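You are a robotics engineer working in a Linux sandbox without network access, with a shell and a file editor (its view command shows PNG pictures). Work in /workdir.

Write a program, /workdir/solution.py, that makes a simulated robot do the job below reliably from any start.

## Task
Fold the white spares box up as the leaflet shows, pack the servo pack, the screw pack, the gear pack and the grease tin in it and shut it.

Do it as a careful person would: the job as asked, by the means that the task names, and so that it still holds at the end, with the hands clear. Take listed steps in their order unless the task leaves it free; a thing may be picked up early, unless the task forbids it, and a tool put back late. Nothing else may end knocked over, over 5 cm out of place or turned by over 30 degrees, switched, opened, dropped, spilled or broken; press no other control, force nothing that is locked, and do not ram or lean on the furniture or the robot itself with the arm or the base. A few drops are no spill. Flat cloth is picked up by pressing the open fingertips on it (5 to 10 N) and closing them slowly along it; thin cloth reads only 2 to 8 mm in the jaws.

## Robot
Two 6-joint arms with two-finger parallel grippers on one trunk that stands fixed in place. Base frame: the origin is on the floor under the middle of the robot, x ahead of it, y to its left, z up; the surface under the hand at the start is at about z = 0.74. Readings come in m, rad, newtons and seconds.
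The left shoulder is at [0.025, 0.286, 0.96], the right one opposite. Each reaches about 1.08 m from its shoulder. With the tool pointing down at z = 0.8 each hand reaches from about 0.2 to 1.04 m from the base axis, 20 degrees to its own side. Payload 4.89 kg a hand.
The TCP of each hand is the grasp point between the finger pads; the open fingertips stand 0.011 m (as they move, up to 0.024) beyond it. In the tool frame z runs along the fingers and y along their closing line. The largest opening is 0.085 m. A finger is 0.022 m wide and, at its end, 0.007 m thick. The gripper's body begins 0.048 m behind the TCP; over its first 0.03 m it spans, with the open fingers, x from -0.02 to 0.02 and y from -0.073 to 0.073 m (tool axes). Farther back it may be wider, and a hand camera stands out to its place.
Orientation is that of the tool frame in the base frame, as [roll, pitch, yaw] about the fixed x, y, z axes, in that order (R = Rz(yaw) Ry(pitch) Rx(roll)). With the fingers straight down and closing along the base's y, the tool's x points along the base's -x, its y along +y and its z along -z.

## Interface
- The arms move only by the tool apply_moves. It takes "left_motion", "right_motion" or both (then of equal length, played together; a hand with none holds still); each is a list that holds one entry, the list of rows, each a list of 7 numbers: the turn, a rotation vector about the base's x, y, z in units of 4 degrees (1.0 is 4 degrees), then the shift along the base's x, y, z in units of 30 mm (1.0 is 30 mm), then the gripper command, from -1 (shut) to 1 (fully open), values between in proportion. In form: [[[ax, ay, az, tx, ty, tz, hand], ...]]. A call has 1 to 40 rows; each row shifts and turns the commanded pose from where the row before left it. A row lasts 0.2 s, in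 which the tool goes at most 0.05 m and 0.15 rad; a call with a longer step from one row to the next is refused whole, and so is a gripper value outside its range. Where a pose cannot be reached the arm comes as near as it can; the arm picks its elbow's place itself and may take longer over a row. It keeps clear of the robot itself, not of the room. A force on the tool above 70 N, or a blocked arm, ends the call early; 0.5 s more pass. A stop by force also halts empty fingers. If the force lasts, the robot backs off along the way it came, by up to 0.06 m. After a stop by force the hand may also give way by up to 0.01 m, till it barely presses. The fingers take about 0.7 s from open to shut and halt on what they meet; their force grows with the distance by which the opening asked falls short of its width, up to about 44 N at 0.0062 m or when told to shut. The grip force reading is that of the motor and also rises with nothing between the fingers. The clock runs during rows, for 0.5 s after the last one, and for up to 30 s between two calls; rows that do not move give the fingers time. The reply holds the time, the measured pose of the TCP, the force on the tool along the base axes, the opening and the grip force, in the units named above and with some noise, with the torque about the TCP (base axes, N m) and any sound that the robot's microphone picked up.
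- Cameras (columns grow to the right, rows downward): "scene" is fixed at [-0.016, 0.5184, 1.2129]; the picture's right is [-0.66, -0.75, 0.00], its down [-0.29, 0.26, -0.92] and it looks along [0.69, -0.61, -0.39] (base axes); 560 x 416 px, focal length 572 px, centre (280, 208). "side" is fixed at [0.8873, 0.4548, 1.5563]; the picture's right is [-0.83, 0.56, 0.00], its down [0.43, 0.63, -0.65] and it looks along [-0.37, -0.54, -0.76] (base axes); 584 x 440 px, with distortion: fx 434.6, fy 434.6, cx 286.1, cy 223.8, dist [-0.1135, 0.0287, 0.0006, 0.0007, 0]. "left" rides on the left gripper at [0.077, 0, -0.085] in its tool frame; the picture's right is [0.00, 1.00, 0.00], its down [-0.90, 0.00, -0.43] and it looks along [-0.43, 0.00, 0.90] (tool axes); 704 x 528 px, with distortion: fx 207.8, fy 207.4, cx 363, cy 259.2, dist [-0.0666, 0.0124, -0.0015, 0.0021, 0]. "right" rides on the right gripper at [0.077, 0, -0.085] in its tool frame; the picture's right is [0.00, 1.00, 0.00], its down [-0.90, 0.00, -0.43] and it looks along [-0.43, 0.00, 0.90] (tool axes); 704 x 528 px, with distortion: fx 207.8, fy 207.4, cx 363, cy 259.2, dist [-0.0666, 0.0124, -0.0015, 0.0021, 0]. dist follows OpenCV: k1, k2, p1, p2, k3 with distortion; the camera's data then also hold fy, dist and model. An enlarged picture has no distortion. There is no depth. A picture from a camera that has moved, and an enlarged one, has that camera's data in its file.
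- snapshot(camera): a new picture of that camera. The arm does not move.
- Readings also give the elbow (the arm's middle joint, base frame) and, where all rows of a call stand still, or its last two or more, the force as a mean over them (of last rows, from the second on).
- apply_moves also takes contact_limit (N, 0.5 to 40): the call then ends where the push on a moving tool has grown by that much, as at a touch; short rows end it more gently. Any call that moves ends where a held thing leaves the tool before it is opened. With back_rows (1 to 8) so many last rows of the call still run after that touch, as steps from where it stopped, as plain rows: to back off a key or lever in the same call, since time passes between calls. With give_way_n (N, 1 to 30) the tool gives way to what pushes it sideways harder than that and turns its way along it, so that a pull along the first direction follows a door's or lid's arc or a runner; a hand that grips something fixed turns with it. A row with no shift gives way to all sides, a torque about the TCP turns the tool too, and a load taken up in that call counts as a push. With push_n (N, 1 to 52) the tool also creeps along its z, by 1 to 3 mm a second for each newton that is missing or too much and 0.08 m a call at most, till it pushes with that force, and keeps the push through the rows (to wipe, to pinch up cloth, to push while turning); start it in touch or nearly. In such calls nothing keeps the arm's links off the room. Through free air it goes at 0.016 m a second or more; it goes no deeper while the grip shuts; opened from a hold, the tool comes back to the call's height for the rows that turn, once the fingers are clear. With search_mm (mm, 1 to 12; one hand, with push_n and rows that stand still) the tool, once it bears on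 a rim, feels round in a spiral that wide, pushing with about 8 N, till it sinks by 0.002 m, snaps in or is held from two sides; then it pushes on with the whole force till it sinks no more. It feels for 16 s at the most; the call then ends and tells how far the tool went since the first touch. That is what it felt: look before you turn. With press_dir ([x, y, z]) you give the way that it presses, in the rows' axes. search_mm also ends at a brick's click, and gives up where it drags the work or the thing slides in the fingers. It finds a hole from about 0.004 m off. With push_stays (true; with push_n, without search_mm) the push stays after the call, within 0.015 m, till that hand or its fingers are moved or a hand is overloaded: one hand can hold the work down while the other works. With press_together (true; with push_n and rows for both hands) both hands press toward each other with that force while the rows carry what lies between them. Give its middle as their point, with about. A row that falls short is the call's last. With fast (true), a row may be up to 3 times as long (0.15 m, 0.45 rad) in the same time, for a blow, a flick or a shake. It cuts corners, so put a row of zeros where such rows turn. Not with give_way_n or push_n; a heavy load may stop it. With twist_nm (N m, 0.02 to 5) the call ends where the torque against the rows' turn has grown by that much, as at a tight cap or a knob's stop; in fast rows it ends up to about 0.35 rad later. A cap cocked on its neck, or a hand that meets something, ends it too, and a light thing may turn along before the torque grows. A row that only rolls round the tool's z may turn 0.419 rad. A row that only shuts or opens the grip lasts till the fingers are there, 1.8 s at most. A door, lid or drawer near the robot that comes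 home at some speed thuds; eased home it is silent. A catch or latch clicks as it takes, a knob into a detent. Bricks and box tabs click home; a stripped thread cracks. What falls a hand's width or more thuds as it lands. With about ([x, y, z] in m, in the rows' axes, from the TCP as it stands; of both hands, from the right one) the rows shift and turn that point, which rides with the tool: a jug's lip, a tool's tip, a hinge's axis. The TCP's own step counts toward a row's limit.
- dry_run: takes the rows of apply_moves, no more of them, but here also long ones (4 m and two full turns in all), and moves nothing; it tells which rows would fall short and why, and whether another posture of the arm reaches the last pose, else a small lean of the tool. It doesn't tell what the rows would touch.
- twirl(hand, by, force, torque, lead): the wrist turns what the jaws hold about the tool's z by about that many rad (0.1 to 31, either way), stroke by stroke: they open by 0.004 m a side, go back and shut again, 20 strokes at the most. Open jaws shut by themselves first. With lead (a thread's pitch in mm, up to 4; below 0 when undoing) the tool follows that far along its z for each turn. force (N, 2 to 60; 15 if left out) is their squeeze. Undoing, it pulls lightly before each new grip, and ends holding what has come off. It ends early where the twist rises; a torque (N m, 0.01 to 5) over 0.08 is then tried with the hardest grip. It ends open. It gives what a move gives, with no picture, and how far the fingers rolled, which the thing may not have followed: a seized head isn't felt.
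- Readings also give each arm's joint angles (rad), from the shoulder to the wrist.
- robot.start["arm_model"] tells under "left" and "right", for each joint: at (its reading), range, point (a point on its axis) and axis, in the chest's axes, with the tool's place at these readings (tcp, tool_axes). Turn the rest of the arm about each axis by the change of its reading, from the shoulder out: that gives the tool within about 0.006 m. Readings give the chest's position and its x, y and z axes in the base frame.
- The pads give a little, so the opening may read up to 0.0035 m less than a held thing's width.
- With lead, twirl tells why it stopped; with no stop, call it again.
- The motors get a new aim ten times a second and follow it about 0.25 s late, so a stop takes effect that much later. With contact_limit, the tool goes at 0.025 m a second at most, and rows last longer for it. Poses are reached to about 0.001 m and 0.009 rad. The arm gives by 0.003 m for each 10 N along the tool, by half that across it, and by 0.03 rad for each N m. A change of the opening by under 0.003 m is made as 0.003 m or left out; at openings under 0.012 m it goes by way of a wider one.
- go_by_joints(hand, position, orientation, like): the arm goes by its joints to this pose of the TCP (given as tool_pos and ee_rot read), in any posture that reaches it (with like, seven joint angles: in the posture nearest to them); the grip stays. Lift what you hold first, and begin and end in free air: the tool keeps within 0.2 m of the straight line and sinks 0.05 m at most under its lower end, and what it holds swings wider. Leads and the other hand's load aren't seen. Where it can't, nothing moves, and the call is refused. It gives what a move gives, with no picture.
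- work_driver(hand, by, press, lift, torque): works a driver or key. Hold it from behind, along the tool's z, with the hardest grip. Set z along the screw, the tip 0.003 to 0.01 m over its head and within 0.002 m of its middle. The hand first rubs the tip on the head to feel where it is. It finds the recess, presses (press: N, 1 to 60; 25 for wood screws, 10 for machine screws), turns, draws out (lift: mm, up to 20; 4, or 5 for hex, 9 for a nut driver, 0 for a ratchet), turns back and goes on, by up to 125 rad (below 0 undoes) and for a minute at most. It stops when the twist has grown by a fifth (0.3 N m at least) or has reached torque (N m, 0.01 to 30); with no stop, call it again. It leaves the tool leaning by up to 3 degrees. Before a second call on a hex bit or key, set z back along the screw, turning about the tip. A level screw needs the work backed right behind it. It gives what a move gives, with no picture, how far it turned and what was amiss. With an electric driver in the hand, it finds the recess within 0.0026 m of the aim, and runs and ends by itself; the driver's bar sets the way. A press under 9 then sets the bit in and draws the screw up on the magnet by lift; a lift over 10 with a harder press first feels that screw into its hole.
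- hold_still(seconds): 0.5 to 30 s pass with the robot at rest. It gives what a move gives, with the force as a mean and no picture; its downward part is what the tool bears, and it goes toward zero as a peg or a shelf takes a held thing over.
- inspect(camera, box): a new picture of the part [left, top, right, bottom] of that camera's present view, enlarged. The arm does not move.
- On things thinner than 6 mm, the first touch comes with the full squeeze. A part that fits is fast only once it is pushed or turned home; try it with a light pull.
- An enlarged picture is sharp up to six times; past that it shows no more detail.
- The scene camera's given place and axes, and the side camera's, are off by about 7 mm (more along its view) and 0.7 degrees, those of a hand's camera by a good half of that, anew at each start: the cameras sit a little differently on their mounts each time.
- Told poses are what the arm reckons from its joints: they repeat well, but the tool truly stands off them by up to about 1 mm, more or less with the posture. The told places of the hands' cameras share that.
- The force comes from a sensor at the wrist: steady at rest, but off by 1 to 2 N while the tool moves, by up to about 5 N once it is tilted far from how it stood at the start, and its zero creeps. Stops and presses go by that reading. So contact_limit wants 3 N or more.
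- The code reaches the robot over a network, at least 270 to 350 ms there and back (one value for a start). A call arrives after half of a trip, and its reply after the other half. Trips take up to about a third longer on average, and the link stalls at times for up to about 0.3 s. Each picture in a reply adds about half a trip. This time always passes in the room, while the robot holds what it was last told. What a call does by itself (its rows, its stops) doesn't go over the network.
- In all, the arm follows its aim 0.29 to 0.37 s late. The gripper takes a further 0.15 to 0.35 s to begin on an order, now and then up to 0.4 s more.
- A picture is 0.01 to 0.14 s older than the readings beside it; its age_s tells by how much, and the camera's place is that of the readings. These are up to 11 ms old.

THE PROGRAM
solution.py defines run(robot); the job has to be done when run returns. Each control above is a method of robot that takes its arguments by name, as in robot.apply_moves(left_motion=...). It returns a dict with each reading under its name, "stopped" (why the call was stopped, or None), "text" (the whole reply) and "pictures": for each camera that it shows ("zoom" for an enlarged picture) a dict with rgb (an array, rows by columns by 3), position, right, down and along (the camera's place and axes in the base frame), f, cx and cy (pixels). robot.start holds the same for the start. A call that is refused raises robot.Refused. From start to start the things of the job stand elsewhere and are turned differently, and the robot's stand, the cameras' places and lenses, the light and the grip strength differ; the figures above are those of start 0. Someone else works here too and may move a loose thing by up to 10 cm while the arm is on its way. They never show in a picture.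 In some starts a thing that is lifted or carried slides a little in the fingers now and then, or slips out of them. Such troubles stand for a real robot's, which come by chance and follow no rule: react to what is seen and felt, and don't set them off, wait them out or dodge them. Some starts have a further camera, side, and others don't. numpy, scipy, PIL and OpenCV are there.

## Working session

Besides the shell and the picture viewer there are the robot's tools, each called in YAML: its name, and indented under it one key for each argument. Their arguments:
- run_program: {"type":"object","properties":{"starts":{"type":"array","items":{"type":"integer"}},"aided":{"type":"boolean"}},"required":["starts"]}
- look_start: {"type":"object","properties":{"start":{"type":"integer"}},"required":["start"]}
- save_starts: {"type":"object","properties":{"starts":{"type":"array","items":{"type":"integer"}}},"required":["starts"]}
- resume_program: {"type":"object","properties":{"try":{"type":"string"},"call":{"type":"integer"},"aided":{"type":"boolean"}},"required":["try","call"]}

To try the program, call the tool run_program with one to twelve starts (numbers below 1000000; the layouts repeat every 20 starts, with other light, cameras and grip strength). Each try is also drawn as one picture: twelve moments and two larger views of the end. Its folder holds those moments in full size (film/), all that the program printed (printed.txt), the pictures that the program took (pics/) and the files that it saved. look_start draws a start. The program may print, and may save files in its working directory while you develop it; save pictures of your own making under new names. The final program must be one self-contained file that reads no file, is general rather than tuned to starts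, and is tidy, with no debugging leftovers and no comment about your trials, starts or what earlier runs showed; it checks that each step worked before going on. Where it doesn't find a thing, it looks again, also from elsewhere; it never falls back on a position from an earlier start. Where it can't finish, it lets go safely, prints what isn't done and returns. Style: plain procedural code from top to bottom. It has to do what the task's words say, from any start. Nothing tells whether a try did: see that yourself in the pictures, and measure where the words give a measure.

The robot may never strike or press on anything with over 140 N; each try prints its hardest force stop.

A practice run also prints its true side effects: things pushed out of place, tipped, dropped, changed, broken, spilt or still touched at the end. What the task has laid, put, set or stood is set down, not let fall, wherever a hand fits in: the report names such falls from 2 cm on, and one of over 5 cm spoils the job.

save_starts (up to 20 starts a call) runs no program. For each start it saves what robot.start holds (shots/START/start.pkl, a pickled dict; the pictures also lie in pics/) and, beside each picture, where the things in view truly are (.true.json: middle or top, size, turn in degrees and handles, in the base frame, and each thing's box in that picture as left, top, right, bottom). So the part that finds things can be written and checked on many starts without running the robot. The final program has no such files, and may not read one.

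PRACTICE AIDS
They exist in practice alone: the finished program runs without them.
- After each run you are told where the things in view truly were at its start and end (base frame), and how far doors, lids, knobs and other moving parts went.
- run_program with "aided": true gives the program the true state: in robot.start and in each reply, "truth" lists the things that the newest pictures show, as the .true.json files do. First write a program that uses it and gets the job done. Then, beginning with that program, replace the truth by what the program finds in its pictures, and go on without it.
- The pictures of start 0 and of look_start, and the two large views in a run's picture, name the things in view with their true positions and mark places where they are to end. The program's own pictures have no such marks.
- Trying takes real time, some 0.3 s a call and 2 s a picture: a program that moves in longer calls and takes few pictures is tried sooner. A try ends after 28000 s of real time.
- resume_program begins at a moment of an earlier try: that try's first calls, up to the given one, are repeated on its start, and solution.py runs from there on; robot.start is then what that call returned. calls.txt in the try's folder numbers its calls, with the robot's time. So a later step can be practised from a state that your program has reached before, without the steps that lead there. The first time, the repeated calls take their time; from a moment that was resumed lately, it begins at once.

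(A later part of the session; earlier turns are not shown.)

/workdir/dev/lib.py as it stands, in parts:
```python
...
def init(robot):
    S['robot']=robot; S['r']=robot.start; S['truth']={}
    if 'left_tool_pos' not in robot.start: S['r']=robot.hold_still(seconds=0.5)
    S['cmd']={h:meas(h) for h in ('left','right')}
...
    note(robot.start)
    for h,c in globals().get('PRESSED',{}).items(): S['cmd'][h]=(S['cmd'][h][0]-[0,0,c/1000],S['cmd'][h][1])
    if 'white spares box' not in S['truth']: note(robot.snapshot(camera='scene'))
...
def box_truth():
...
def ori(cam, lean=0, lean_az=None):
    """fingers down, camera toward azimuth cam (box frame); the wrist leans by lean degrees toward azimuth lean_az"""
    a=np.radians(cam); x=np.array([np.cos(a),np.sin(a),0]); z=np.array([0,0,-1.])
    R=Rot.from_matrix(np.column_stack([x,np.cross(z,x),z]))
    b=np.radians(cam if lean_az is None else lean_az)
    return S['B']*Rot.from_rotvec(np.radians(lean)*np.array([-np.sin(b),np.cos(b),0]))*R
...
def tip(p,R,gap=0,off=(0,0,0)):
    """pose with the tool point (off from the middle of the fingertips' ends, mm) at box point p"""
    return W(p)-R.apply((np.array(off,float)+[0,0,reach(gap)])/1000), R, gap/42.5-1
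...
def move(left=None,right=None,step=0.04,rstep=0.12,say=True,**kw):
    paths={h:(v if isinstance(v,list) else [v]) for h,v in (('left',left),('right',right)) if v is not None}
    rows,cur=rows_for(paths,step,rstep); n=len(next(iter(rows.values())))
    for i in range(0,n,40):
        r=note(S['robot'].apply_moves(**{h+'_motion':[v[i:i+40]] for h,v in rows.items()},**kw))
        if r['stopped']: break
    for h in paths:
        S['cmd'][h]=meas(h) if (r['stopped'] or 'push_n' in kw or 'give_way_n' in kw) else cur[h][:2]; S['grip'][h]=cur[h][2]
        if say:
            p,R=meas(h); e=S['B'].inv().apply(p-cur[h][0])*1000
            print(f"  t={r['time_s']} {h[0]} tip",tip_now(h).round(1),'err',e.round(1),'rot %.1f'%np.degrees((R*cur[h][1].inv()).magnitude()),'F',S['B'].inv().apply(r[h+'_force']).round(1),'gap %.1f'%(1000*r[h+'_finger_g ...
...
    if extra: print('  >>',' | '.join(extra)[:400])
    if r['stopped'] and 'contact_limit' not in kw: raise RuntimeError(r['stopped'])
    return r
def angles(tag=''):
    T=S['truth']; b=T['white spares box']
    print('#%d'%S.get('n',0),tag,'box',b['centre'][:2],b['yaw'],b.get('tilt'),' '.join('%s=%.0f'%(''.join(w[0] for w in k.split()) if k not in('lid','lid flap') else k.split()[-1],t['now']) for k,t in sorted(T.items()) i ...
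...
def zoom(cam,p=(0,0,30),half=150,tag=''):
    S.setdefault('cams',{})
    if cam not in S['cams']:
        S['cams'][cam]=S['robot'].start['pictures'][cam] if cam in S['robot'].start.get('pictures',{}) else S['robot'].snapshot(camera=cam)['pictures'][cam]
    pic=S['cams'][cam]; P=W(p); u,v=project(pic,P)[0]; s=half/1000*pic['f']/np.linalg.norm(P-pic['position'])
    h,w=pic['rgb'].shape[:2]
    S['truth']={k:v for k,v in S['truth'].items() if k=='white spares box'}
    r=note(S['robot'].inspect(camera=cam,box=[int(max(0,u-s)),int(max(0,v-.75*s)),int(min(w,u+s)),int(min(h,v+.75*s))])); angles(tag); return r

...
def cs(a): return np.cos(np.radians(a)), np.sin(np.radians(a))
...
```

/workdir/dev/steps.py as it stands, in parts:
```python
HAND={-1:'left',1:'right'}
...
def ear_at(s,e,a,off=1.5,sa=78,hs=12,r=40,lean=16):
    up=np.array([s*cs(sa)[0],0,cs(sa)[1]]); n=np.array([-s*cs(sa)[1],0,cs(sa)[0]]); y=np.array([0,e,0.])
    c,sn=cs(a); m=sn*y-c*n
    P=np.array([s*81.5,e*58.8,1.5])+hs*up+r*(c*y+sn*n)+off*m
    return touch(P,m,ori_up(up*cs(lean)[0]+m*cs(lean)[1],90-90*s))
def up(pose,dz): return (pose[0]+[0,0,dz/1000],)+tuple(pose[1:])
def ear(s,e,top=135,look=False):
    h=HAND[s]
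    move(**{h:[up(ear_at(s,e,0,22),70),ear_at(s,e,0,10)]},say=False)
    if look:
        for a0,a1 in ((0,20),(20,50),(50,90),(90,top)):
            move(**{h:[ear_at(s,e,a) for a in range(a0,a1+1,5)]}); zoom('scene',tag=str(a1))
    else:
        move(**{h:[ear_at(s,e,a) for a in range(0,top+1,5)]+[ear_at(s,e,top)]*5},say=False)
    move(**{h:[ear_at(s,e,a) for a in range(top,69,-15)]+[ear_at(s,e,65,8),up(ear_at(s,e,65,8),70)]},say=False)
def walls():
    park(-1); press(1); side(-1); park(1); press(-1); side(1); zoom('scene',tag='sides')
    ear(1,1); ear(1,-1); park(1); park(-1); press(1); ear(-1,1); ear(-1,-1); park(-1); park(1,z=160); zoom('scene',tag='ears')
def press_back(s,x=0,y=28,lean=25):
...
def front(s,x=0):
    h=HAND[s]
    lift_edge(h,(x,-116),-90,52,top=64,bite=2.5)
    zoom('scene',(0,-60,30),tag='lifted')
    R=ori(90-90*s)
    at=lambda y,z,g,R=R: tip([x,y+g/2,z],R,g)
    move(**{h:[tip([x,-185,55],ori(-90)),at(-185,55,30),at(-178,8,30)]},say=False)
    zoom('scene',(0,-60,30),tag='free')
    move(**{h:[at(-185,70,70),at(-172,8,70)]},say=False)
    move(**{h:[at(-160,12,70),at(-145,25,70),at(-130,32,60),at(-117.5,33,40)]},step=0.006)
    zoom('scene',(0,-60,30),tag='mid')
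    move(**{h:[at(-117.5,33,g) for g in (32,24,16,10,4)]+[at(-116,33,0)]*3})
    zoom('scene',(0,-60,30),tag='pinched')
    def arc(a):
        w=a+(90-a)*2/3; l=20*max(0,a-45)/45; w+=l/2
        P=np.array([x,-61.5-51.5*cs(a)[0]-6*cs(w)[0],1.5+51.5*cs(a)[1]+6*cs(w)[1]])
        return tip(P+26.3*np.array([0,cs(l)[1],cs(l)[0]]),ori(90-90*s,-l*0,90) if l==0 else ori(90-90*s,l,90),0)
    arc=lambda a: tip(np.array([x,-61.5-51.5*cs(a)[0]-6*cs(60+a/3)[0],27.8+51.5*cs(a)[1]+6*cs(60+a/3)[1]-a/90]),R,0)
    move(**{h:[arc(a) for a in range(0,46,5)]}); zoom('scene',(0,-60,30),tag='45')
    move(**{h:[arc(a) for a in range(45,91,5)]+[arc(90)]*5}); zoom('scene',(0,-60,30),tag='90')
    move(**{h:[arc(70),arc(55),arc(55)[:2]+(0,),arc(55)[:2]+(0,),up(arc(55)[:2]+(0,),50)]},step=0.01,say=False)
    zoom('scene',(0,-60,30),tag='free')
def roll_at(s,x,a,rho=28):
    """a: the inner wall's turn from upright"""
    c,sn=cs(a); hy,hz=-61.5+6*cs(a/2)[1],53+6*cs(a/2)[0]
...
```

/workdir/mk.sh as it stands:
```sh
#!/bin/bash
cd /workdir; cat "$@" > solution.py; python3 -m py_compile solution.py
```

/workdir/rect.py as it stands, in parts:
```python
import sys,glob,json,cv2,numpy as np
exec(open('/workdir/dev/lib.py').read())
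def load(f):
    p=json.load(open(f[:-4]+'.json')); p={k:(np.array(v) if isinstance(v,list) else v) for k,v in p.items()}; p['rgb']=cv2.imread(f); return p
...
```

```bash
cd /workdir; python3 - <<'E'
s=open('dev/lib.py').read()
s=s.replace("int(min(h,v+.75*s))])); angles(tag); return r","int(min(h,v+.75*s))])); angles(tag); box_truth(); return r")
s=s.replace("if r['stopped'] and 'contact_limit' not in kw: raise","if r['stopped'] and 'held thing' in r['stopped']: print('  (held thing left)')\n    elif r['stopped'] and 'contact_limit' not in kw: raise")
open('dev/lib.py','w').write(s)
s=open('dev/steps.py').read()
s=s.replace("ear(1,1); ear(1,-1);","ear(1,1,160); ear(1,-1,125);").replace("ear(-1,1); ear(-1,-1);","ear(-1,1,160); ear(-1,-1,125);")
s=s.replace("[ear_at(s,e,a) for a in range(top,69,-15)]+[ear_at(s,e,65,8),up(ear_at(s,e,65,8),70)]","[ear_at(s,e,a) for a in range(top,top//2,-15)]+[ear_at(s,e,top/2,6),up(ear_at(s,e,top/2,6),70)]")
s=s.replace("27.8+51.5*cs(a)[1]+6*cs(60+a/3)[1]-a/90","27.8+51.5*cs(a)[1]+6*cs(60+a/3)[1]-min(4,a/8)")
a=s.index("    def arc(a):"); b=s.index("    arc=lambda")
s=s[:a]+s[b:]
s=s.replace("hy,hz=-61.5+6*cs(a/2)[1],53+6*cs(a/2)[0]","hy,hz=-61.5+6*cs(min(a,90))[1],53+6*cs(min(a,90))[0]")
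s+='''
def hold_ears(s,y=58,sa=73):
    h=HAND[s]; R=ori(90,8)
    def at(a,dz=0,r=51.5,hs=43.5):
        c,sn=cs(a); x=81.5+hs*c-r*sn; z=1.5+hs*sn+r*c
        return tip([0,y,z+dz],R,min(85,2*(x-3.5)))
    mid=ori(90-90*s)
    move(**{h:[tip([s*100,y,140],mid,85),at(sa,50),at(sa,6)]},say=False)
    move(**{h:[at(sa,0)]},step=0.003)
    move(**{h:[at(sa,-3)]},step=0.003); zoom('scene',(0,50,30),tag='touch')
    move(**{h:[at(a,-3) for a in np.arange(sa,91,1.)]}); zoom('scene',(0,50,30),tag='closed')
    move(**{h:[at(90,-8)]},step=0.003); zoom('scene',(0,50,30),tag='pressed')
'''
open('dev/steps.py','w').write(s)
E
cat > dev/e1.py <<'E'
def run(robot):
    init(robot); box_truth(); walls()
    hold_ears(-1); zoom('side',(0,50,30),100)
E
./mk.sh dev/lib.py dev/steps.py dev/e1.py
```

```text
(no output)
```

run_program:
  starts: [4]
  aided: true

```text
start 4: the program crashed; ended at 118 s after 36 calls; force stops 1, the hardest at 70 N; side effects: wb box is still touched; picture: runs/016_start4/film.png
truly, at the start (base frame, m): white spares box middle [0.596, 0.05, 0.741], turned -87.0 degrees; servo pack middle [0.601, 0.328, 0.75], turned -13.0 degrees; white spares box inside top [0.598, 0.05, 0.743], turned -87.0 degrees; screw pack middle [0.611, -0.168, 0.748], turned -135.0 degrees; gear pack middle [0.594, 0.233, 0.748], turned -25.0 degrees; grease tin middle [0.792, -0.189, 0.748], turned -159.0 degrees; white spares box left front ear middle [0.504, 0.153, 0.741], turned to -0.0 degrees (shut 90.0, open 0.0); white spares box right front ear middle [0.514, -0.06, 0.741], turned to -0.0 degrees (shut 90.0, open 0.0); white spares box left side middle [0.592, 0.157, 0.741], turned to -0.0 degrees (shut 90.0, open 0.0); white spares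 box right side middle [0.601, -0.057, 0.741], turned to -0.0 degrees (shut 90.0, open 0.0); white spares box left back ear middle [0.678, 0.161, 0.741], turned to 0.0 degrees (shut 90.0, open 0.0); white spares box right back ear middle [0.688, -0.053, 0.741], turned to 0.0 degrees (shut 90.0, open 0.0); white spares box front wall middle [0.509, 0.046, 0.741], turned to -0.0 degrees (shut 90.0, open 0.0); white spares box wall top middle [0.48, 0.045, 0.741], turned to -0.0 degrees (shut 90.0, open 0.0); white spares box inner wall middle [0.452, 0.044, 0.741], turned to -0.0 degrees (shut 90.0, open 0.0); white spares box back wall middle [0.684, 0.054, 0.741], turned to -0.0 degrees (shut 90.0, open 0.0)
truly, at the end (base frame, m): white spares box middle [0.597, 0.049, 0.741], turned -87.0 degrees; servo pack middle [0.601, 0.328, 0.75], turned -13.0 degrees; white spares box inside top [0.599, 0.049, 0.743], turned -87.0 degrees; screw pack middle [0.611, -0.168, 0.748], turned -135.0 degrees; gear pack middle [0.594, 0.233, 0.748], turned -25.0 degrees; grease tin middle [0.792, -0.189, 0.748], turned -159.0 degrees; white spares box left front ear middle [0.505, 0.135, 0.765], turned to 0.5 degrees (shut 90.0, open 0.0); white spares box right side middle [0.602, -0.058, 0.742], turned to 1.4 degrees (shut 90.0, open 0.0); white spares box back wall middle [0.684, 0.053, 0.742], turned to 0.1 degrees (shut 90.0, open 0.0); white spares box front wall middle [0.51, 0.045, 0.742], turned to 1.0 degrees (shut 90.0, open 0.0); white spares box left side middle [0.593, 0.14, 0.766], turned to 69.5 degrees (shut 90.0, open 0.0); white spares box right back ear middle [0.688, -0.053, 0.742], turned to 0.1 degrees (shut 90.0, open 0.0); white spares box right front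 ear middle [0.514, -0.062, 0.742], turned to 0.4 degrees (shut 90.0, open 0.0); white spares box left back ear middle [0.655, 0.116, 0.775], turned to 84.6 degrees (shut 90.0, open 0.0); white spares box wall top middle [0.481, 0.044, 0.742], turned to -0.0 degrees (shut 90.0, open 0.0); white spares box inner wall middle [0.452, 0.043, 0.743], turned to -0.0 degrees (shut 90.0, open 0.0)
truly, parts that move: white spares box left front ear turns from 90 (shut) to 0 (open) degrees: -0 at the start, -2.3 to 0.5 on the way, 0.5 at the end; white spares box right front ear turns from 90 (shut) to 0 (open) degrees: -0 at the start, -0 to 0.4 on the way, 0.4 at the end; white spares box left side turns from 90 (shut) to 0 (open) degrees: -0 at the start, -0 to 135.5 on the way, 69.5 at the end; white spares box right side turns from 90 (shut) to 0 (open) degrees: -0 at the start, -0 to 1.4 on the way, 1.4 at the end; white spares box left back ear turns from 90 (shut) to 0 (open) degrees: 0 at the start, -2.2 to 155.8 on the way, 84.6 at the end; white spares box right back ear turns from 90 (shut) to 0 (open) degrees: 0 at the start, 0 to 0.1 on the way, 0.1 at the end; white spares box front wall turns from 90 (shut) to 0 (open) degrees: -0 at the start, -0 to 1 on the way, 1 at the end; white spares box wall top turns from 90 (shut) to 0 (open) degrees: -0 at the start, -0 to -0 on the way, -0 at the end
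   bear [-1.8  3.2 20.8] radial 0.6 slid [ 0.2 -0.7 -1.1]
   then [ 0.   1.8 20.8]
  t=15.5 l tip [-143.4   -0.3   -0.2] err [-3.4 -0.4  0.4] rot 0.5 F [-9.9 -0.3  3.5] gap 0.0 
   edge off -0.4
  t=21.7 l tip [-125.    -0.2   39.7] err [-2.8 -0.3  1. ] rot 0.4 F [-8.1 -0.3  4. ] gap 0.0 
  t=29.7 l tip [-67.9  -0.1  26.5] err [-0.8 -0.3  0.9] rot 0.4 F [-4.7  1.2  2.8] gap 0.0 
   bear [-0.6 -1.9 25.1] radial 0.5 slid [-0.2  0.3 -0.7]
   then [-0.5 -2.  25.2]
  t=45.3 r tip [144.1   0.6  -0.3] err [4.1 0.6 0.3] rot 0.5 F [ 8.6 -0.9  1. ] gap 0.0 
   edge off 0.3
  t=51.5 r tip [123.7   0.6  39.4] err [1.  0.6 0.7] rot 0.3 F [ 0.1 -0.2 -0.6] gap 0.0 
  t=59.5 r tip [67.7  1.  26.3] err [0.8 1.  0.7] rot 0.3 F [ 0.2 -0.1  0. ] gap 0.0 
#20 sides box [0.597, 0.05] -87.0 0 bw=0 fw=0 iw=-0 lbe=-1 lfe=-1 ls=75 rbe=0 rfe=0 rs=1 wt=-0
   bear [-2.3  2.7 20.9] radial -0.1 slid [ 0.8 -1.3 -0.9]
   then [-0.6  1.3 21.2]
Traceback (most recent call last):
  File "solution.py", line 212, in run
    init(robot); box_truth(); walls()
                              ~~~~~^^
  File "solution.py", line 160, in walls
    ear(1,1,160); ear(1,-1,125); park(1); park(-1); press(1); ear(-1,1,160); ear(-1,-1,125); park(-1); park(1,z=160); zoom('scene',tag='ears')
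                                                                             ~~~^^^^^^^^^^^
  File "solution.py", line 151, in ear
    move(**{h:[up(ear_at(s,e,0,22),70),ear_at(s,e,0,10)]},say=False)
    ~~~~^^^^^^^^^^^^^^^^^^^^^^^^^^^^^^^^^^^^^^^^^^^^^^^^^^^^^^^^^^^^
  File "solution.py", line 72, in move
    elif r['stopped'] and 'contact_limit' not in kw: raise RuntimeError(r['stopped'])
                                                     ^^^^^^^^^^^^^^^^^^^^^^^^^^^^^^^^
RuntimeError: stopped in row 7 (left hand): the force on the tool passed its limit at 70 N (the readings are from after the stop); the commanded pose is now the measured one
```

```bash
cd /workdir; cat dev/lib.py; echo ------; cat dev/steps.py; echo ------; cat dev/e1.py; ls runs | tail -3
```

```text
import numpy as np, cv2, json
from scipy.spatial.transform import Rotation as Rot, Slerp
np.set_printoptions(precision=4, suppress=True, linewidth=200)
S = {}
def init(robot):
    S['robot']=robot; S['r']=robot.start; S['truth']={}
    if 'left_tool_pos' not in robot.start: S['r']=robot.hold_still(seconds=0.5)
    S['cmd']={h:meas(h) for h in ('left','right')}
    S['grip']={h:float(np.clip(S['r'][h+'_finger_gap']/0.0425-1,-1,1)) for h in ('left','right')}
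    note(robot.start)
    for h,c in globals().get('PRESSED',{}).items(): S['cmd'][h]=(S['cmd'][h][0]-[0,0,c/1000],S['cmd'][h][1])
    if 'white spares box' not in S['truth']: note(robot.snapshot(camera='scene'))
def note(r):
    S['n']=S.get('n',-1)+1
    if 'left_tool_pos' in r: S['r']=r
    for t in r.get('truth',[]) or []: S['truth'][t['name'].replace('white spares box ','')]=t
    return r
def meas(h):
    r=S['r']; return np.array(r[h+'_tool_pos']), Rot.from_euler('xyz',r[h+'_ee_rot'])
def set_box(c,yaw):
    S['c']=np.array([c[0],c[1],0.74]); S['B']=Rot.from_euler('z',yaw,degrees=True)
def box_truth():
    T=S['truth']; t=T['white spares box']; A=[(0,0)]; Q=[t['centre'][:2]]
    for k,p in {'left side':(-81.5,0),'right side':(81.5,0),'front wall':(0,-61.5),'back wall':(0,61.5)}.items():
        if k in T: A.append(p); Q.append(T[k]['pivot'][:2])
    if 'inside' in T: A.append((0,1.5)); Q.append(T['inside']['top'][:2])
    A=np.array(A)/1000; Q=np.array(Q); best=None
    for y in np.arange(t['yaw']-.5,t['yaw']+.51,.05):
        c,s=cs(y); d=Q-A@np.array([[c,s],[-s,c]]); e=d.var(0).sum()+(y-t['yaw'])**2*2e-7
        if best is None or e<best[0]: best=(e,d.mean(0),y)
    set_box(best[1],best[2])
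def W(p): return S['c']+S['B'].apply(np.array(p,float)/1000)
def Bx(p): return S['B'].inv().apply(np.array(p)-S['c'])*1000
def ori(cam, lean=0, lean_az=None):
    """fingers down, camera toward azimuth cam (box frame); the wrist leans by lean degrees toward azimuth lean_az"""
    a=np.radians(cam); x=np.array([np.cos(a),np.sin(a),0]); z=np.array([0,0,-1.])
    R=Rot.from_matrix(np.column_stack([x,np.cross(z,x),z]))
    b=np.radians(cam if lean_az is None else lean_az)
    return S['B']*Rot.from_rotvec(np.radians(lean)*np.array([-np.sin(b),np.cos(b),0]))*R
def reach(gap):
    y=37-(85.4-gap)/2
    return 11+np.sqrt(57.5**2-y*y)-44
def tip(p,R,gap=0,off=(0,0,0)):
    """pose with the tool point (off from the middle of the fingertips' ends, mm) at box point p"""
    return W(p)-R.apply((np.array(off,float)+[0,0,reach(gap)])/1000), R, gap/42.5-1
def tip_now(h,off=(0,0,0)):
    p,R=meas(h); return Bx(p+R.apply((np.array(off,float)+[0,0,reach(S['r'][h+'_finger_gap']*1000)])/1000))
def rows_for(paths,step,rstep):
    n=max(len(v) for v in paths.values()); rows={h:[] for h in paths}; cur={h:S['cmd'][h]+(S['grip'][h],) for h in paths}
    for i in range(n):
        k=1; seg={}
        for h,v in paths.items():
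            p,R,g=v[min(i,len(v)-1)]; d=p-cur[h][0]; w=(R*cur[h][1].inv()).as_rotvec()
            k=max(k,int(np.ceil(max(np.linalg.norm(d)/step,np.linalg.norm(w)/rstep)))); seg[h]=(d,w,g,cur[h][2]); cur[h]=(p,R,g)
        for h,(d,w,g,g0) in seg.items():
            for j in range(k): rows[h].append([float(x) for x in np.r_[np.degrees(w)/4/k,d/0.03/k,np.clip(g,-1,1)]])
    return rows,cur
def move(left=None,right=None,step=0.04,rstep=0.12,say=True,**kw):
    paths={h:(v if isinstance(v,list) else [v]) for h,v in (('left',left),('right',right)) if v is not None}
    rows,cur=rows_for(paths,step,rstep); n=len(next(iter(rows.values())))
    for i in range(0,n,40):
        r=note(S['robot'].apply_moves(**{h+'_motion':[v[i:i+40]] for h,v in rows.items()},**kw))
        if r['stopped']: break
    for h in paths:
        S['cmd'][h]=meas(h) if (r['stopped'] or 'push_n' in kw or 'give_way_n' in kw) else cur[h][:2]; S['grip'][h]=cur[h][2]
        if say:
            p,R=meas(h); e=S['B'].inv().apply(p-cur[h][0])*1000
            print(f"  t={r['time_s']} {h[0]} tip",tip_now(h).round(1),'err',e.round(1),'rot %.1f'%np.degrees((R*cur[h][1].inv()).magnitude()),'F',S['B'].inv().apply(r[h+'_force']).round(1),'gap %.1f'%(1000*r[h+'_finger_gap']),(r['stopped'] or '')[:75])
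    extra=[l for l in r['text'].split('\n') if not l.startswith(('left_','right_','chest','time_s','left joints','right joints','truth','stopped in','stops so far'))]
    if extra: print('  >>',' | '.join(extra)[:400])
    if r['stopped'] and 'held thing' in r['stopped']: print('  (held thing left)')
    elif r['stopped'] and 'contact_limit' not in kw: raise RuntimeError(r['stopped'])
    return r
def angles(tag=''):
    T=S['truth']; b=T['white spares box']
    print('#%d'%S.get('n',0),tag,'box',b['centre'][:2],b['yaw'],b.get('tilt'),' '.join('%s=%.0f'%(''.join(w[0] for w in k.split()) if k not in('lid','lid flap') else k.split()[-1],t['now']) for k,t in sorted(T.items()) if 'now' in t))
def snap(cam='side',tag=''):
    S['truth']={k:v for k,v in S['truth'].items() if k=='white spares box'}
    r=note(S['robot'].snapshot(camera=cam)); angles(tag); return r
def project(pic,P):
    d=np.atleast_2d(P)-pic['position']; x=d@pic['right']/(d@pic['along']); y=d@pic['down']/(d@pic['along'])
    if 'dist' in pic:
        k1,k2,p1,p2,k3=pic['dist']; r2=x*x+y*y; k=1+k1*r2+k2*r2*r2+k3*r2**3
        x,y=x*k+2*p1*x*y+p2*(r2+2*x*x), y*k+p1*(r2+2*y*y)+2*p2*x*y
    return np.c_[pic['cx']+pic['f']*x,pic['cy']+pic.get('fy',pic['f'])*y]
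def zoom(cam,p=(0,0,30),half=150,tag=''):
    S.setdefault('cams',{})
    if cam not in S['cams']:
        S['cams'][cam]=S['robot'].start['pictures'][cam] if cam in S['robot'].start.get('pictures',{}) else S['robot'].snapshot(camera=cam)['pictures'][cam]
    pic=S['cams'][cam]; P=W(p); u,v=project(pic,P)[0]; s=half/1000*pic['f']/np.linalg.norm(P-pic['position'])
    h,w=pic['rgb'].shape[:2]
    S['truth']={k:v for k,v in S['truth'].items() if k=='white spares box'}
    r=note(S['robot'].inspect(camera=cam,box=[int(max(0,u-s)),int(max(0,v-.75*s)),int(min(w,u+s)),int(min(h,v+.75*s))])); angles(tag); box_truth(); return r

def hold(h): return S['cmd'][h]+(S['grip'][h],)
def cs(a): return np.cos(np.radians(a)), np.sin(np.radians(a))
def lift_edge(h,hinge,out,L,top=46,bite=3.0,z0=-0.6):
    """hinge: (x,y) mm; out: azimuth pointing from the hinge to the free edge"""
    R=ori(out); u=np.array([*cs(out),0]); H=np.array([*hinge,0.])
    def at(r,z): return tip(H+u*r+[0,0,z],R,off=(-11,0,0))
    move(**{h:[at(L+5,70),at(L+5,8)]},say=False)
    move(**{h:[at(L+4,z0),at(L-4,z0),at(L-4,z0)]},step=0.003)
    e=(tip_now(h,(-11,0,0))-H)@u-L; print('   edge off %.1f'%e)
    move(**{h:[at(e+L*cs(a)[0]-bite,z0+L*cs(a)[1]) for a in np.arange(0,top+1,2)]})
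def push_at(hinge,out,L,a,r=35):
    R=ori(out); u=np.array([*cs(out),0]); H=np.array([*hinge,0.]); c,s=cs(a)
    if a<=90: return tip(H+u*(L*c+1.5*s)+[0,0,min(r-3,max(3,L*s-10))],R,off=(-11,0,0))
    return tip(H+u*(r*c+1.5*s)+[0,0,1.5+r*s-1.5*c],R,off=(-11,0,0))
def unit(v): v=np.array(v,float); return v/np.linalg.norm(v)
def ori_up(up,cam):
    """wrist in the direction up from the fingertips, camera toward azimuth cam"""
    z=-unit(up); x=np.array([*cs(cam),0]); x=unit(x-z*(x@z))
    return S['B']*Rot.from_matrix(np.column_stack([x,np.cross(z,x),z]))
def touch(P,m,R):
    """shut fingertips just touching, at P, a face whose outward normal is m"""
    mt=R.inv().apply(S['B'].apply(m))
    return tip(np.array(P)+np.array(m)*(11*abs(mt[0])+7*abs(mt[1])),R)
------
HAND={-1:'left',1:'right'}
def bear(h,pose,depth=11):
    """from just over the card, press straight down without dragging"""
    f0=np.array(S['r'][h+'_force']); p,R,g=pose
    out=unit((p-[0.06,0.42 if h=='left' else -0.42,0])*[1,1,0])
    p=p-out*0.22*depth/1000-[0,0,depth/1000]
    r=move(**{h:[pose,(p,R,g)]},step=0.004,say=False); f=np.array(r[h+'_force'])-f0
    print('   bear',f.round(1),'radial %.1f'%(f@out),'slid',(meas(h)[0]-pose[0]).round(4)*1000)
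    r=move(**{h:(p+f*[1,1,0]*0.00018,R,g)},say=False); print('   then',(np.array(r[h+'_force'])-f0).round(1))
    S['held_'+h]=pose
def press(s,x=40,y=0,lean=25,az=None):
    h=HAND[s]; R=ori((90-90*s) if az is None else az,lean)
    move(**{h:[tip([s*x,y,110],R,off=(11,0,0)),tip([s*x,y,7],R,off=(11,0,0))]},say=False)
    bear(h,tip([s*x,y,3],R,off=(11,0,0)))
def park(s,out=150,z=130):
    h=HAND[s]
    if S.get('held_'+h): move(**{h:up(S.pop('held_'+h),2)},step=0.004,say=False)
    p,R=S['cmd'][h]; q=tip_now(h)
    move(**{h:[(p+[0,0,max(0,(100-q[2])/1000)],R,S['grip'][h]),tip([s*out,0,z],ori(90-90*s))]},say=False)
def side(s,top=139):
    h=HAND[s]; out=90-90*s; H=(s*81.5,0)
    lift_edge(h,H,out,51.3,top=50)
    at=lambda a: push_at(H,out,51.3,a)
    move(**{h:[tip([s*150,0,40],ori(out)),tip([s*150,0,6],ori(out))]+[at(a) for a in range(15,top,6)]+[at(top)]*12},say=True)
    move(**{h:[at(100),tip([s*115,0,60],ori(out)),tip([s*115,0,100],ori(out))]},say=False)
def ear_at(s,e,a,off=1.5,sa=78,hs=12,r=40,lean=16):
    up=np.array([s*cs(sa)[0],0,cs(sa)[1]]); n=np.array([-s*cs(sa)[1],0,cs(sa)[0]]); y=np.array([0,e,0.])
    c,sn=cs(a); m=sn*y-c*n
    P=np.array([s*81.5,e*58.8,1.5])+hs*up+r*(c*y+sn*n)+off*m
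    return touch(P,m,ori_up(up*cs(lean)[0]+m*cs(lean)[1],90-90*s))
def up(pose,dz): return (pose[0]+[0,0,dz/1000],)+tuple(pose[1:])
def ear(s,e,top=135,look=False):
    h=HAND[s]
    move(**{h:[up(ear_at(s,e,0,22),70),ear_at(s,e,0,10)]},say=False)
    if look:
        for a0,a1 in ((0,20),(20,50),(50,90),(90,top)):
            move(**{h:[ear_at(s,e,a) for a in range(a0,a1+1,5)]}); zoom('scene',tag=str(a1))
    else:
        move(**{h:[ear_at(s,e,a) for a in range(0,top+1,5)]+[ear_at(s,e,top)]*5},say=False)
    move(**{h:[ear_at(s,e,a) for a in range(top,top//2,-15)]+[ear_at(s,e,top/2,6),up(ear_at(s,e,top/2,6),70)]},say=False)
def walls():
    park(-1); press(1); side(-1); park(1); press(-1); side(1); zoom('scene',tag='sides')
    ear(1,1,160); ear(1,-1,125); park(1); park(-1); press(1); ear(-1,1,160); ear(-1,-1,125); park(-1); park(1,z=160); zoom('scene',tag='ears')
def press_back(s,x=0,y=28,lean=25):
    h=HAND[s]; R=ori(90-90*s,lean,90)
    move(**{h:[tip([x,y,110],R),tip([x,y,10],R)]},say=False)
    bear(h,tip([x,y,6],R))
def jaws(s,x,p1,p2):
    """the inner tip edges of the two fingers at the (y,z) points p1 (outer) and p2 (inner)"""
    d=np.array(p2,float)-p1; gap=np.linalg.norm(d); lean=np.degrees(np.arctan2(d[1],d[0]))
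    return tip([x,*(np.array(p1)+d/2)],ori(90-90*s,lean,-90),gap)
def front(s,x=0):
    h=HAND[s]
    lift_edge(h,(x,-116),-90,52,top=64,bite=2.5)
    zoom('scene',(0,-60,30),tag='lifted')
    R=ori(90-90*s)
    at=lambda y,z,g,R=R: tip([x,y+g/2,z],R,g)
    move(**{h:[tip([x,-185,55],ori(-90)),at(-185,55,30),at(-178,8,30)]},say=False)
    zoom('scene',(0,-60,30),tag='free')
    move(**{h:[at(-185,70,70),at(-172,8,70)]},say=False)
    move(**{h:[at(-160,12,70),at(-145,25,70),at(-130,32,60),at(-117.5,33,40)]},step=0.006)
    zoom('scene',(0,-60,30),tag='mid')
    move(**{h:[at(-117.5,33,g) for g in (32,24,16,10,4)]+[at(-116,33,0)]*3})
    zoom('scene',(0,-60,30),tag='pinched')
    arc=lambda a: tip(np.array([x,-61.5-51.5*cs(a)[0]-6*cs(60+a/3)[0],27.8+51.5*cs(a)[1]+6*cs(60+a/3)[1]-min(4,a/8)]),R,0)
    move(**{h:[arc(a) for a in range(0,46,5)]}); zoom('scene',(0,-60,30),tag='45')
    move(**{h:[arc(a) for a in range(45,91,5)]+[arc(90)]*5}); zoom('scene',(0,-60,30),tag='90')
    move(**{h:[arc(70),arc(55),arc(55)[:2]+(0,),arc(55)[:2]+(0,),up(arc(55)[:2]+(0,),50)]},step=0.01,say=False)
    zoom('scene',(0,-60,30),tag='free')
def roll_at(s,x,a,rho=28):
    """a: the inner wall's turn from upright"""
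    c,sn=cs(a); hy,hz=-61.5+6*cs(min(a,90))[1],53+6*cs(min(a,90))[0]
    return jaws(s,x,(-63.5,25),(hy+rho*sn-1.5*c,hz+rho*c+1.5*sn))
def roll(s,x=0):
    h=HAND[s]
    at=lambda y,z: jaws(s,x,(y-44,z-38),(y,z))
    move(**{h:[at(-150,130),at(-150,65),at(-115,55)]},say=False)
    move(**{h:[at(-95,58),at(-68,64)]},step=0.005); zoom('scene',(0,-60,30),tag='a')
    move(**{h:[at(-45,65),at(-21,63)]},step=0.005); zoom('scene',(0,-60,30),tag='b')
    for a0,a1 in ((85,110),(110,140),(140,165),(165,180)):
        move(**{h:[roll_at(s,x,a) for a in range(a0,a1+1,5)]}); zoom('scene',(0,-60,30),tag=str(a1))

def hold_ears(s,y=58,sa=73):
    h=HAND[s]; R=ori(90,8)
    def at(a,dz=0,r=51.5,hs=43.5):
        c,sn=cs(a); x=81.5+hs*c-r*sn; z=1.5+hs*sn+r*c
        return tip([0,y,z+dz],R,min(85,2*(x-3.5)))
    mid=ori(90-90*s)
    move(**{h:[tip([s*100,y,140],mid,85),at(sa,50),at(sa,6)]},say=False)
    move(**{h:[at(sa,0)]},step=0.003)
    move(**{h:[at(sa,-3)]},step=0.003); zoom('scene',(0,50,30),tag='touch')
    move(**{h:[at(a,-3) for a in np.arange(sa,91,1.)]}); zoom('scene',(0,50,30),tag='closed')
    move(**{h:[at(90,-8)]},step=0.003); zoom('scene',(0,50,30),tag='pressed')
------
def run(robot):
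    init(robot); box_truth(); walls()
    hold_ears(-1); zoom('side',(0,50,30),100)
014_start4
015_start4
016_start4
```

View /workdir/start0/pics/000_scene.png

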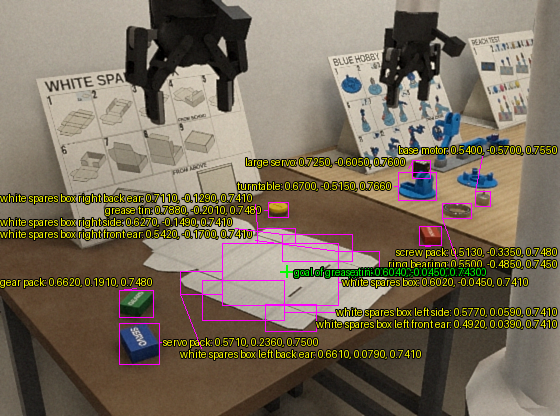

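```bash
cd /workdir; ls; ls runs; cat runs/016_start4/printed.txt | tail -30; cat mo.py; ls runs/00[1-3]*/pics | head -50
```

```text
__pycache__
dev
m.png
m_left.png
m_scene.png
mk.sh
mo.py
mont.py
peek.py
pics
rect.py
runs
shots
solution.py
start0
top.py
002_start13
003_start6
004_start4
005_start4
006_start4
007_start4
008_start4
009_start4
010_start4
011_start4
012_start4
013_start4
014_start4
015_start4
016_start4
   edge off -0.4
  t=21.7 l tip [-125.    -0.2   39.7] err [-2.8 -0.3  1. ] rot 0.4 F [-8.1 -0.3  4. ] gap 0.0 
  t=29.7 l tip [-67.9  -0.1  26.5] err [-0.8 -0.3  0.9] rot 0.4 F [-4.7  1.2  2.8] gap 0.0 
   bear [-0.6 -1.9 25.1] radial 0.5 slid [-0.2  0.3 -0.7]
   then [-0.5 -2.  25.2]
  t=45.3 r tip [144.1   0.6  -0.3] err [4.1 0.6 0.3] rot 0.5 F [ 8.6 -0.9  1. ] gap 0.0 
   edge off 0.3
  t=51.5 r tip [123.7   0.6  39.4] err [1.  0.6 0.7] rot 0.3 F [ 0.1 -0.2 -0.6] gap 0.0 
  t=59.5 r tip [67.7  1.  26.3] err [0.8 1.  0.7] rot 0.3 F [ 0.2 -0.1  0. ] gap 0.0 
#20 sides box [0.597, 0.05] -87.0 0 bw=0 fw=0 iw=-0 lbe=-1 lfe=-1 ls=75 rbe=0 rfe=0 rs=1 wt=-0
   bear [-2.3  2.7 20.9] radial -0.1 slid [ 0.8 -1.3 -0.9]
   then [-0.6  1.3 21.2]
Traceback (most recent call last):
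  File "solution.py", line 212, in run
    init(robot); box_truth(); walls()
                              ~~~~~^^
  File "solution.py", line 160, in walls
    ear(1,1,160); ear(1,-1,125); park(1); park(-1); press(1); ear(-1,1,160); ear(-1,-1,125); park(-1); park(1,z=160); zoom('scene',tag='ears')
                                                                             ~~~^^^^^^^^^^^
  File "solution.py", line 151, in ear
    move(**{h:[up(ear_at(s,e,0,22),70),ear_at(s,e,0,10)]},say=False)
    ~~~~^^^^^^^^^^^^^^^^^^^^^^^^^^^^^^^^^^^^^^^^^^^^^^^^^^^^^^^^^^^^
  File "solution.py", line 72, in move
    elif r['stopped'] and 'contact_limit' not in kw: raise RuntimeError(r['stopped'])
                                                     ^^^^^^^^^^^^^^^^^^^^^^^^^^^^^^^^
RuntimeError: stopped in row 7 (left hand): the force on the tool passed its limit at 70 N (the readings are from after the stop); the commanded pose is now the measured one
import sys,glob,cv2,numpy as np
# mo.py run [cols] [width] [picture numbers...]
d=sorted(glob.glob('/workdir/runs/%03d*'%int(sys.argv[1])))[0] if sys.argv[1].isdigit() else sys.argv[1]
cols=int(sys.argv[2]) if len(sys.argv)>2 else 3; w=int(sys.argv[3]) if len(sys.argv)>3 else 480
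fs=[f for f in sorted(glob.glob(d+'/pics/*.png')) if '/000_' not in f]
if len(sys.argv)>4:
    idx=[]
    for a in sys.argv[4:]:
        if ':' in a:
            idx+=list(range(len(fs)))[slice(*[int(x) if x else None for x in a.split(':')])]
        else: idx.append(int(a))
    fs=[fs[i] for i in idx]
ims=[]
for f in fs:
    im=cv2.imread(f); im=cv2.resize(im,(w,w*3//4),interpolation=cv2.INTER_AREA)
    g=np.percentile(im,99); im=np.clip(255*(im/g)**0.75,0,255).astype(np.uint8)
    cv2.putText(im,f.split('/')[-1][:-4],(4,16),0,.5,(0,0,255),1); ims.append(im)
while len(ims)%cols: ims.append(ims[0]*0)
cv2.imwrite('/workdir/m.png',np.vstack([np.hstack(ims[i:i+cols]) for i in range(0,len(ims),cols)])); print(len(fs))
runs/002_start13/pics:
000_left.json
000_left.png
000_right.json
000_right.png
000_scene.json
000_scene.png
000_side.json
000_side.png

runs/003_start6/pics:
000_left.json
000_left.png
000_right.json
000_right.png
000_scene.json
000_scene.png
000_side.json
000_side.png
003_left.json
003_left.png
004_zoom.json
004_zoom.png
007_left.json
007_left.png
008_zoom.json
008_zoom.png
009_zoom.json
009_zoom.png
010_zoom.json
010_zoom.png
011_zoom.json
011_zoom.png
012_zoom.json
012_zoom.png
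014_zoom.json
014_zoom.png
015_zoom.json
015_zoom.png
016_zoom.json
016_zoom.png
```

```bash
cd /workdir; python3 -c "
import json
d=json.load(open('shots/4/pics/000_scene.true.json'))
for t in (d if isinstance(d,list) else d.get('things',d)): print(t)
"; ls shots/4/pics
```

```text
{'name': 'white spares box', 'centre': [0.596, 0.05, 0.741], 'size': [0.163, 0.123, 0.003], 'yaw': -87.0, 'tilt': 0, 'foot_top_z': [0.74, 0.743], 'box': [229, 260, 348, 319]}
{'name': 'servo pack', 'centre': [0.601, 0.328, 0.75], 'size': [0.052, 0.036, 0.02], 'yaw': -13.0, 'tilt': 0, 'foot_top_z': [0.74, 0.76], 'box': [186, 224, 216, 243]}
{'name': 'white spares box inside', 'top': [0.598, 0.05, 0.743], 'size': [0.136, 0.086], 'yaw': -87.0}
{'name': 'screw pack', 'centre': [0.611, -0.168, 0.748], 'size': [0.046, 0.03, 0.017], 'yaw': -135.0, 'tilt': 0, 'foot_top_z': [0.74, 0.757], 'box': [383, 322, 410, 351]}
{'name': 'gear pack', 'centre': [0.594, 0.233, 0.748], 'size': [0.042, 0.032, 0.017], 'yaw': -25.0, 'tilt': 0, 'foot_top_z': [0.74, 0.757], 'box': [212, 241, 237, 258]}
{'name': 'grease tin', 'centre': [0.792, -0.189, 0.748], 'size': [0.039, 0.039, 0.017], 'yaw': -159.0, 'tilt': 0, 'foot_top_z': [0.74, 0.757], 'box': [464, 291, 491, 312]}
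{'name': 'white spares box left front ear', 'centre': [0.504, 0.153, 0.741], 'handles': [[0.482, 0.142, 0.741]], 'moves': 'turns', 'axis': [-0.05, 1.0, 0.0], 'pivot': [0.533, 0.155, 0.741], 'now': -0.0, 'shut_open': [90.0, 0.0], 'box': [188, 271, 229, 292]}
{'name': 'white spares box right front ear', 'centre': [0.514, -0.06, 0.741], 'handles': [[0.491, -0.057, 0.741]], 'moves': 'turns', 'axis': [-0.05, 1.0, 0.0], 'pivot': [0.543, -0.06, 0.741], 'now': -0.0, 'shut_open': [90.0, 0.0], 'box': [268, 318, 319, 345]}
{'name': 'white spares box left side', 'centre': [0.592, 0.157, 0.741], 'moves': 'turns', 'axis': [1.0, 0.05, 0.0], 'pivot': [0.593, 0.132, 0.741], 'now': -0.0, 'shut_open': [90.0, 0.0], 'box': [213, 253, 278, 280]}
{'name': 'white spares box right side', 'centre': [0.601, -0.057, 0.741], 'moves': 'turns', 'axis': [-1.0, -0.05, 0.0], 'pivot': [0.6, -0.031, 0.741], 'now': -0.0, 'shut_open': [90.0, 0.0], 'box': [296, 293, 371, 333]}
{'name': 'white spares box left back ear', 'centre': [0.678, 0.161, 0.741], 'handles': [[0.701, 0.152, 0.741]], 'moves': 'turns', 'axis': [0.05, -1.0, 0.0], 'pivot': [0.65, 0.161, 0.741], 'now': 0.0, 'shut_open': [90.0, 0.0], 'box': [263, 246, 300, 261]}
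{'name': 'white spares box right back ear', 'centre': [0.688, -0.053, 0.741], 'handles': [[0.71, -0.047, 0.741]], 'moves': 'turns', 'axis': [0.05, -1.0, 0.0], 'pivot': [0.659, -0.055, 0.741], 'now': 0.0, 'shut_open': [90.0, 0.0], 'box': [348, 282, 386, 304]}
{'name': 'white spares box front wall', 'centre': [0.509, 0.046, 0.741], 'moves': 'turns', 'axis': [-0.05, 1.0, 0.0], 'pivot': [0.535, 0.048, 0.741], 'now': -0.0, 'shut_open': [90.0, 0.0], 'box': [203, 281, 295, 332]}
{'name': 'white spares box wall top', 'centre': [0.48, 0.045, 0.741], 'moves': 'turns', 'axis': [-0.05, 1.0, 0.0], 'pivot': [0.484, 0.045, 0.741], 'now': -0.0, 'shut_open': [90.0, 0.0], 'box': [202, 291, 268, 333]}
{'name': 'white spares box inner wall', 'centre': [0.452, 0.044, 0.741], 'handles': [[0.435, 0.043, 0.741]], 'moves': 'turns', 'axis': [-0.05, 1.0, 0.0], 'pivot': [0.477, 0.045, 0.741], 'now': -0.0, 'shut_open': [90.0, 0.0], 'box': [177, 292, 265, 345]}
{'name': 'white spares box back wall', 'centre': [0.684, 0.054, 0.741], 'moves': 'turns', 'axis': [0.05, -1.0, 0.0], 'pivot': [0.658, 0.053, 0.741], 'now': -0.0, 'shut_open': [90.0, 0.0], 'box': [281, 253, 367, 292]}
000_left.json
000_left.png
000_left.true.json
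000_right.json
000_right.png
000_right.true.json
000_scene.json
000_scene.png
000_scene.true.json
000_side.json
000_side.png
000_side.true.json
```

```bash
cd /workdir; python3 mo.py 3 3 640 3:9
```

```text
6
```

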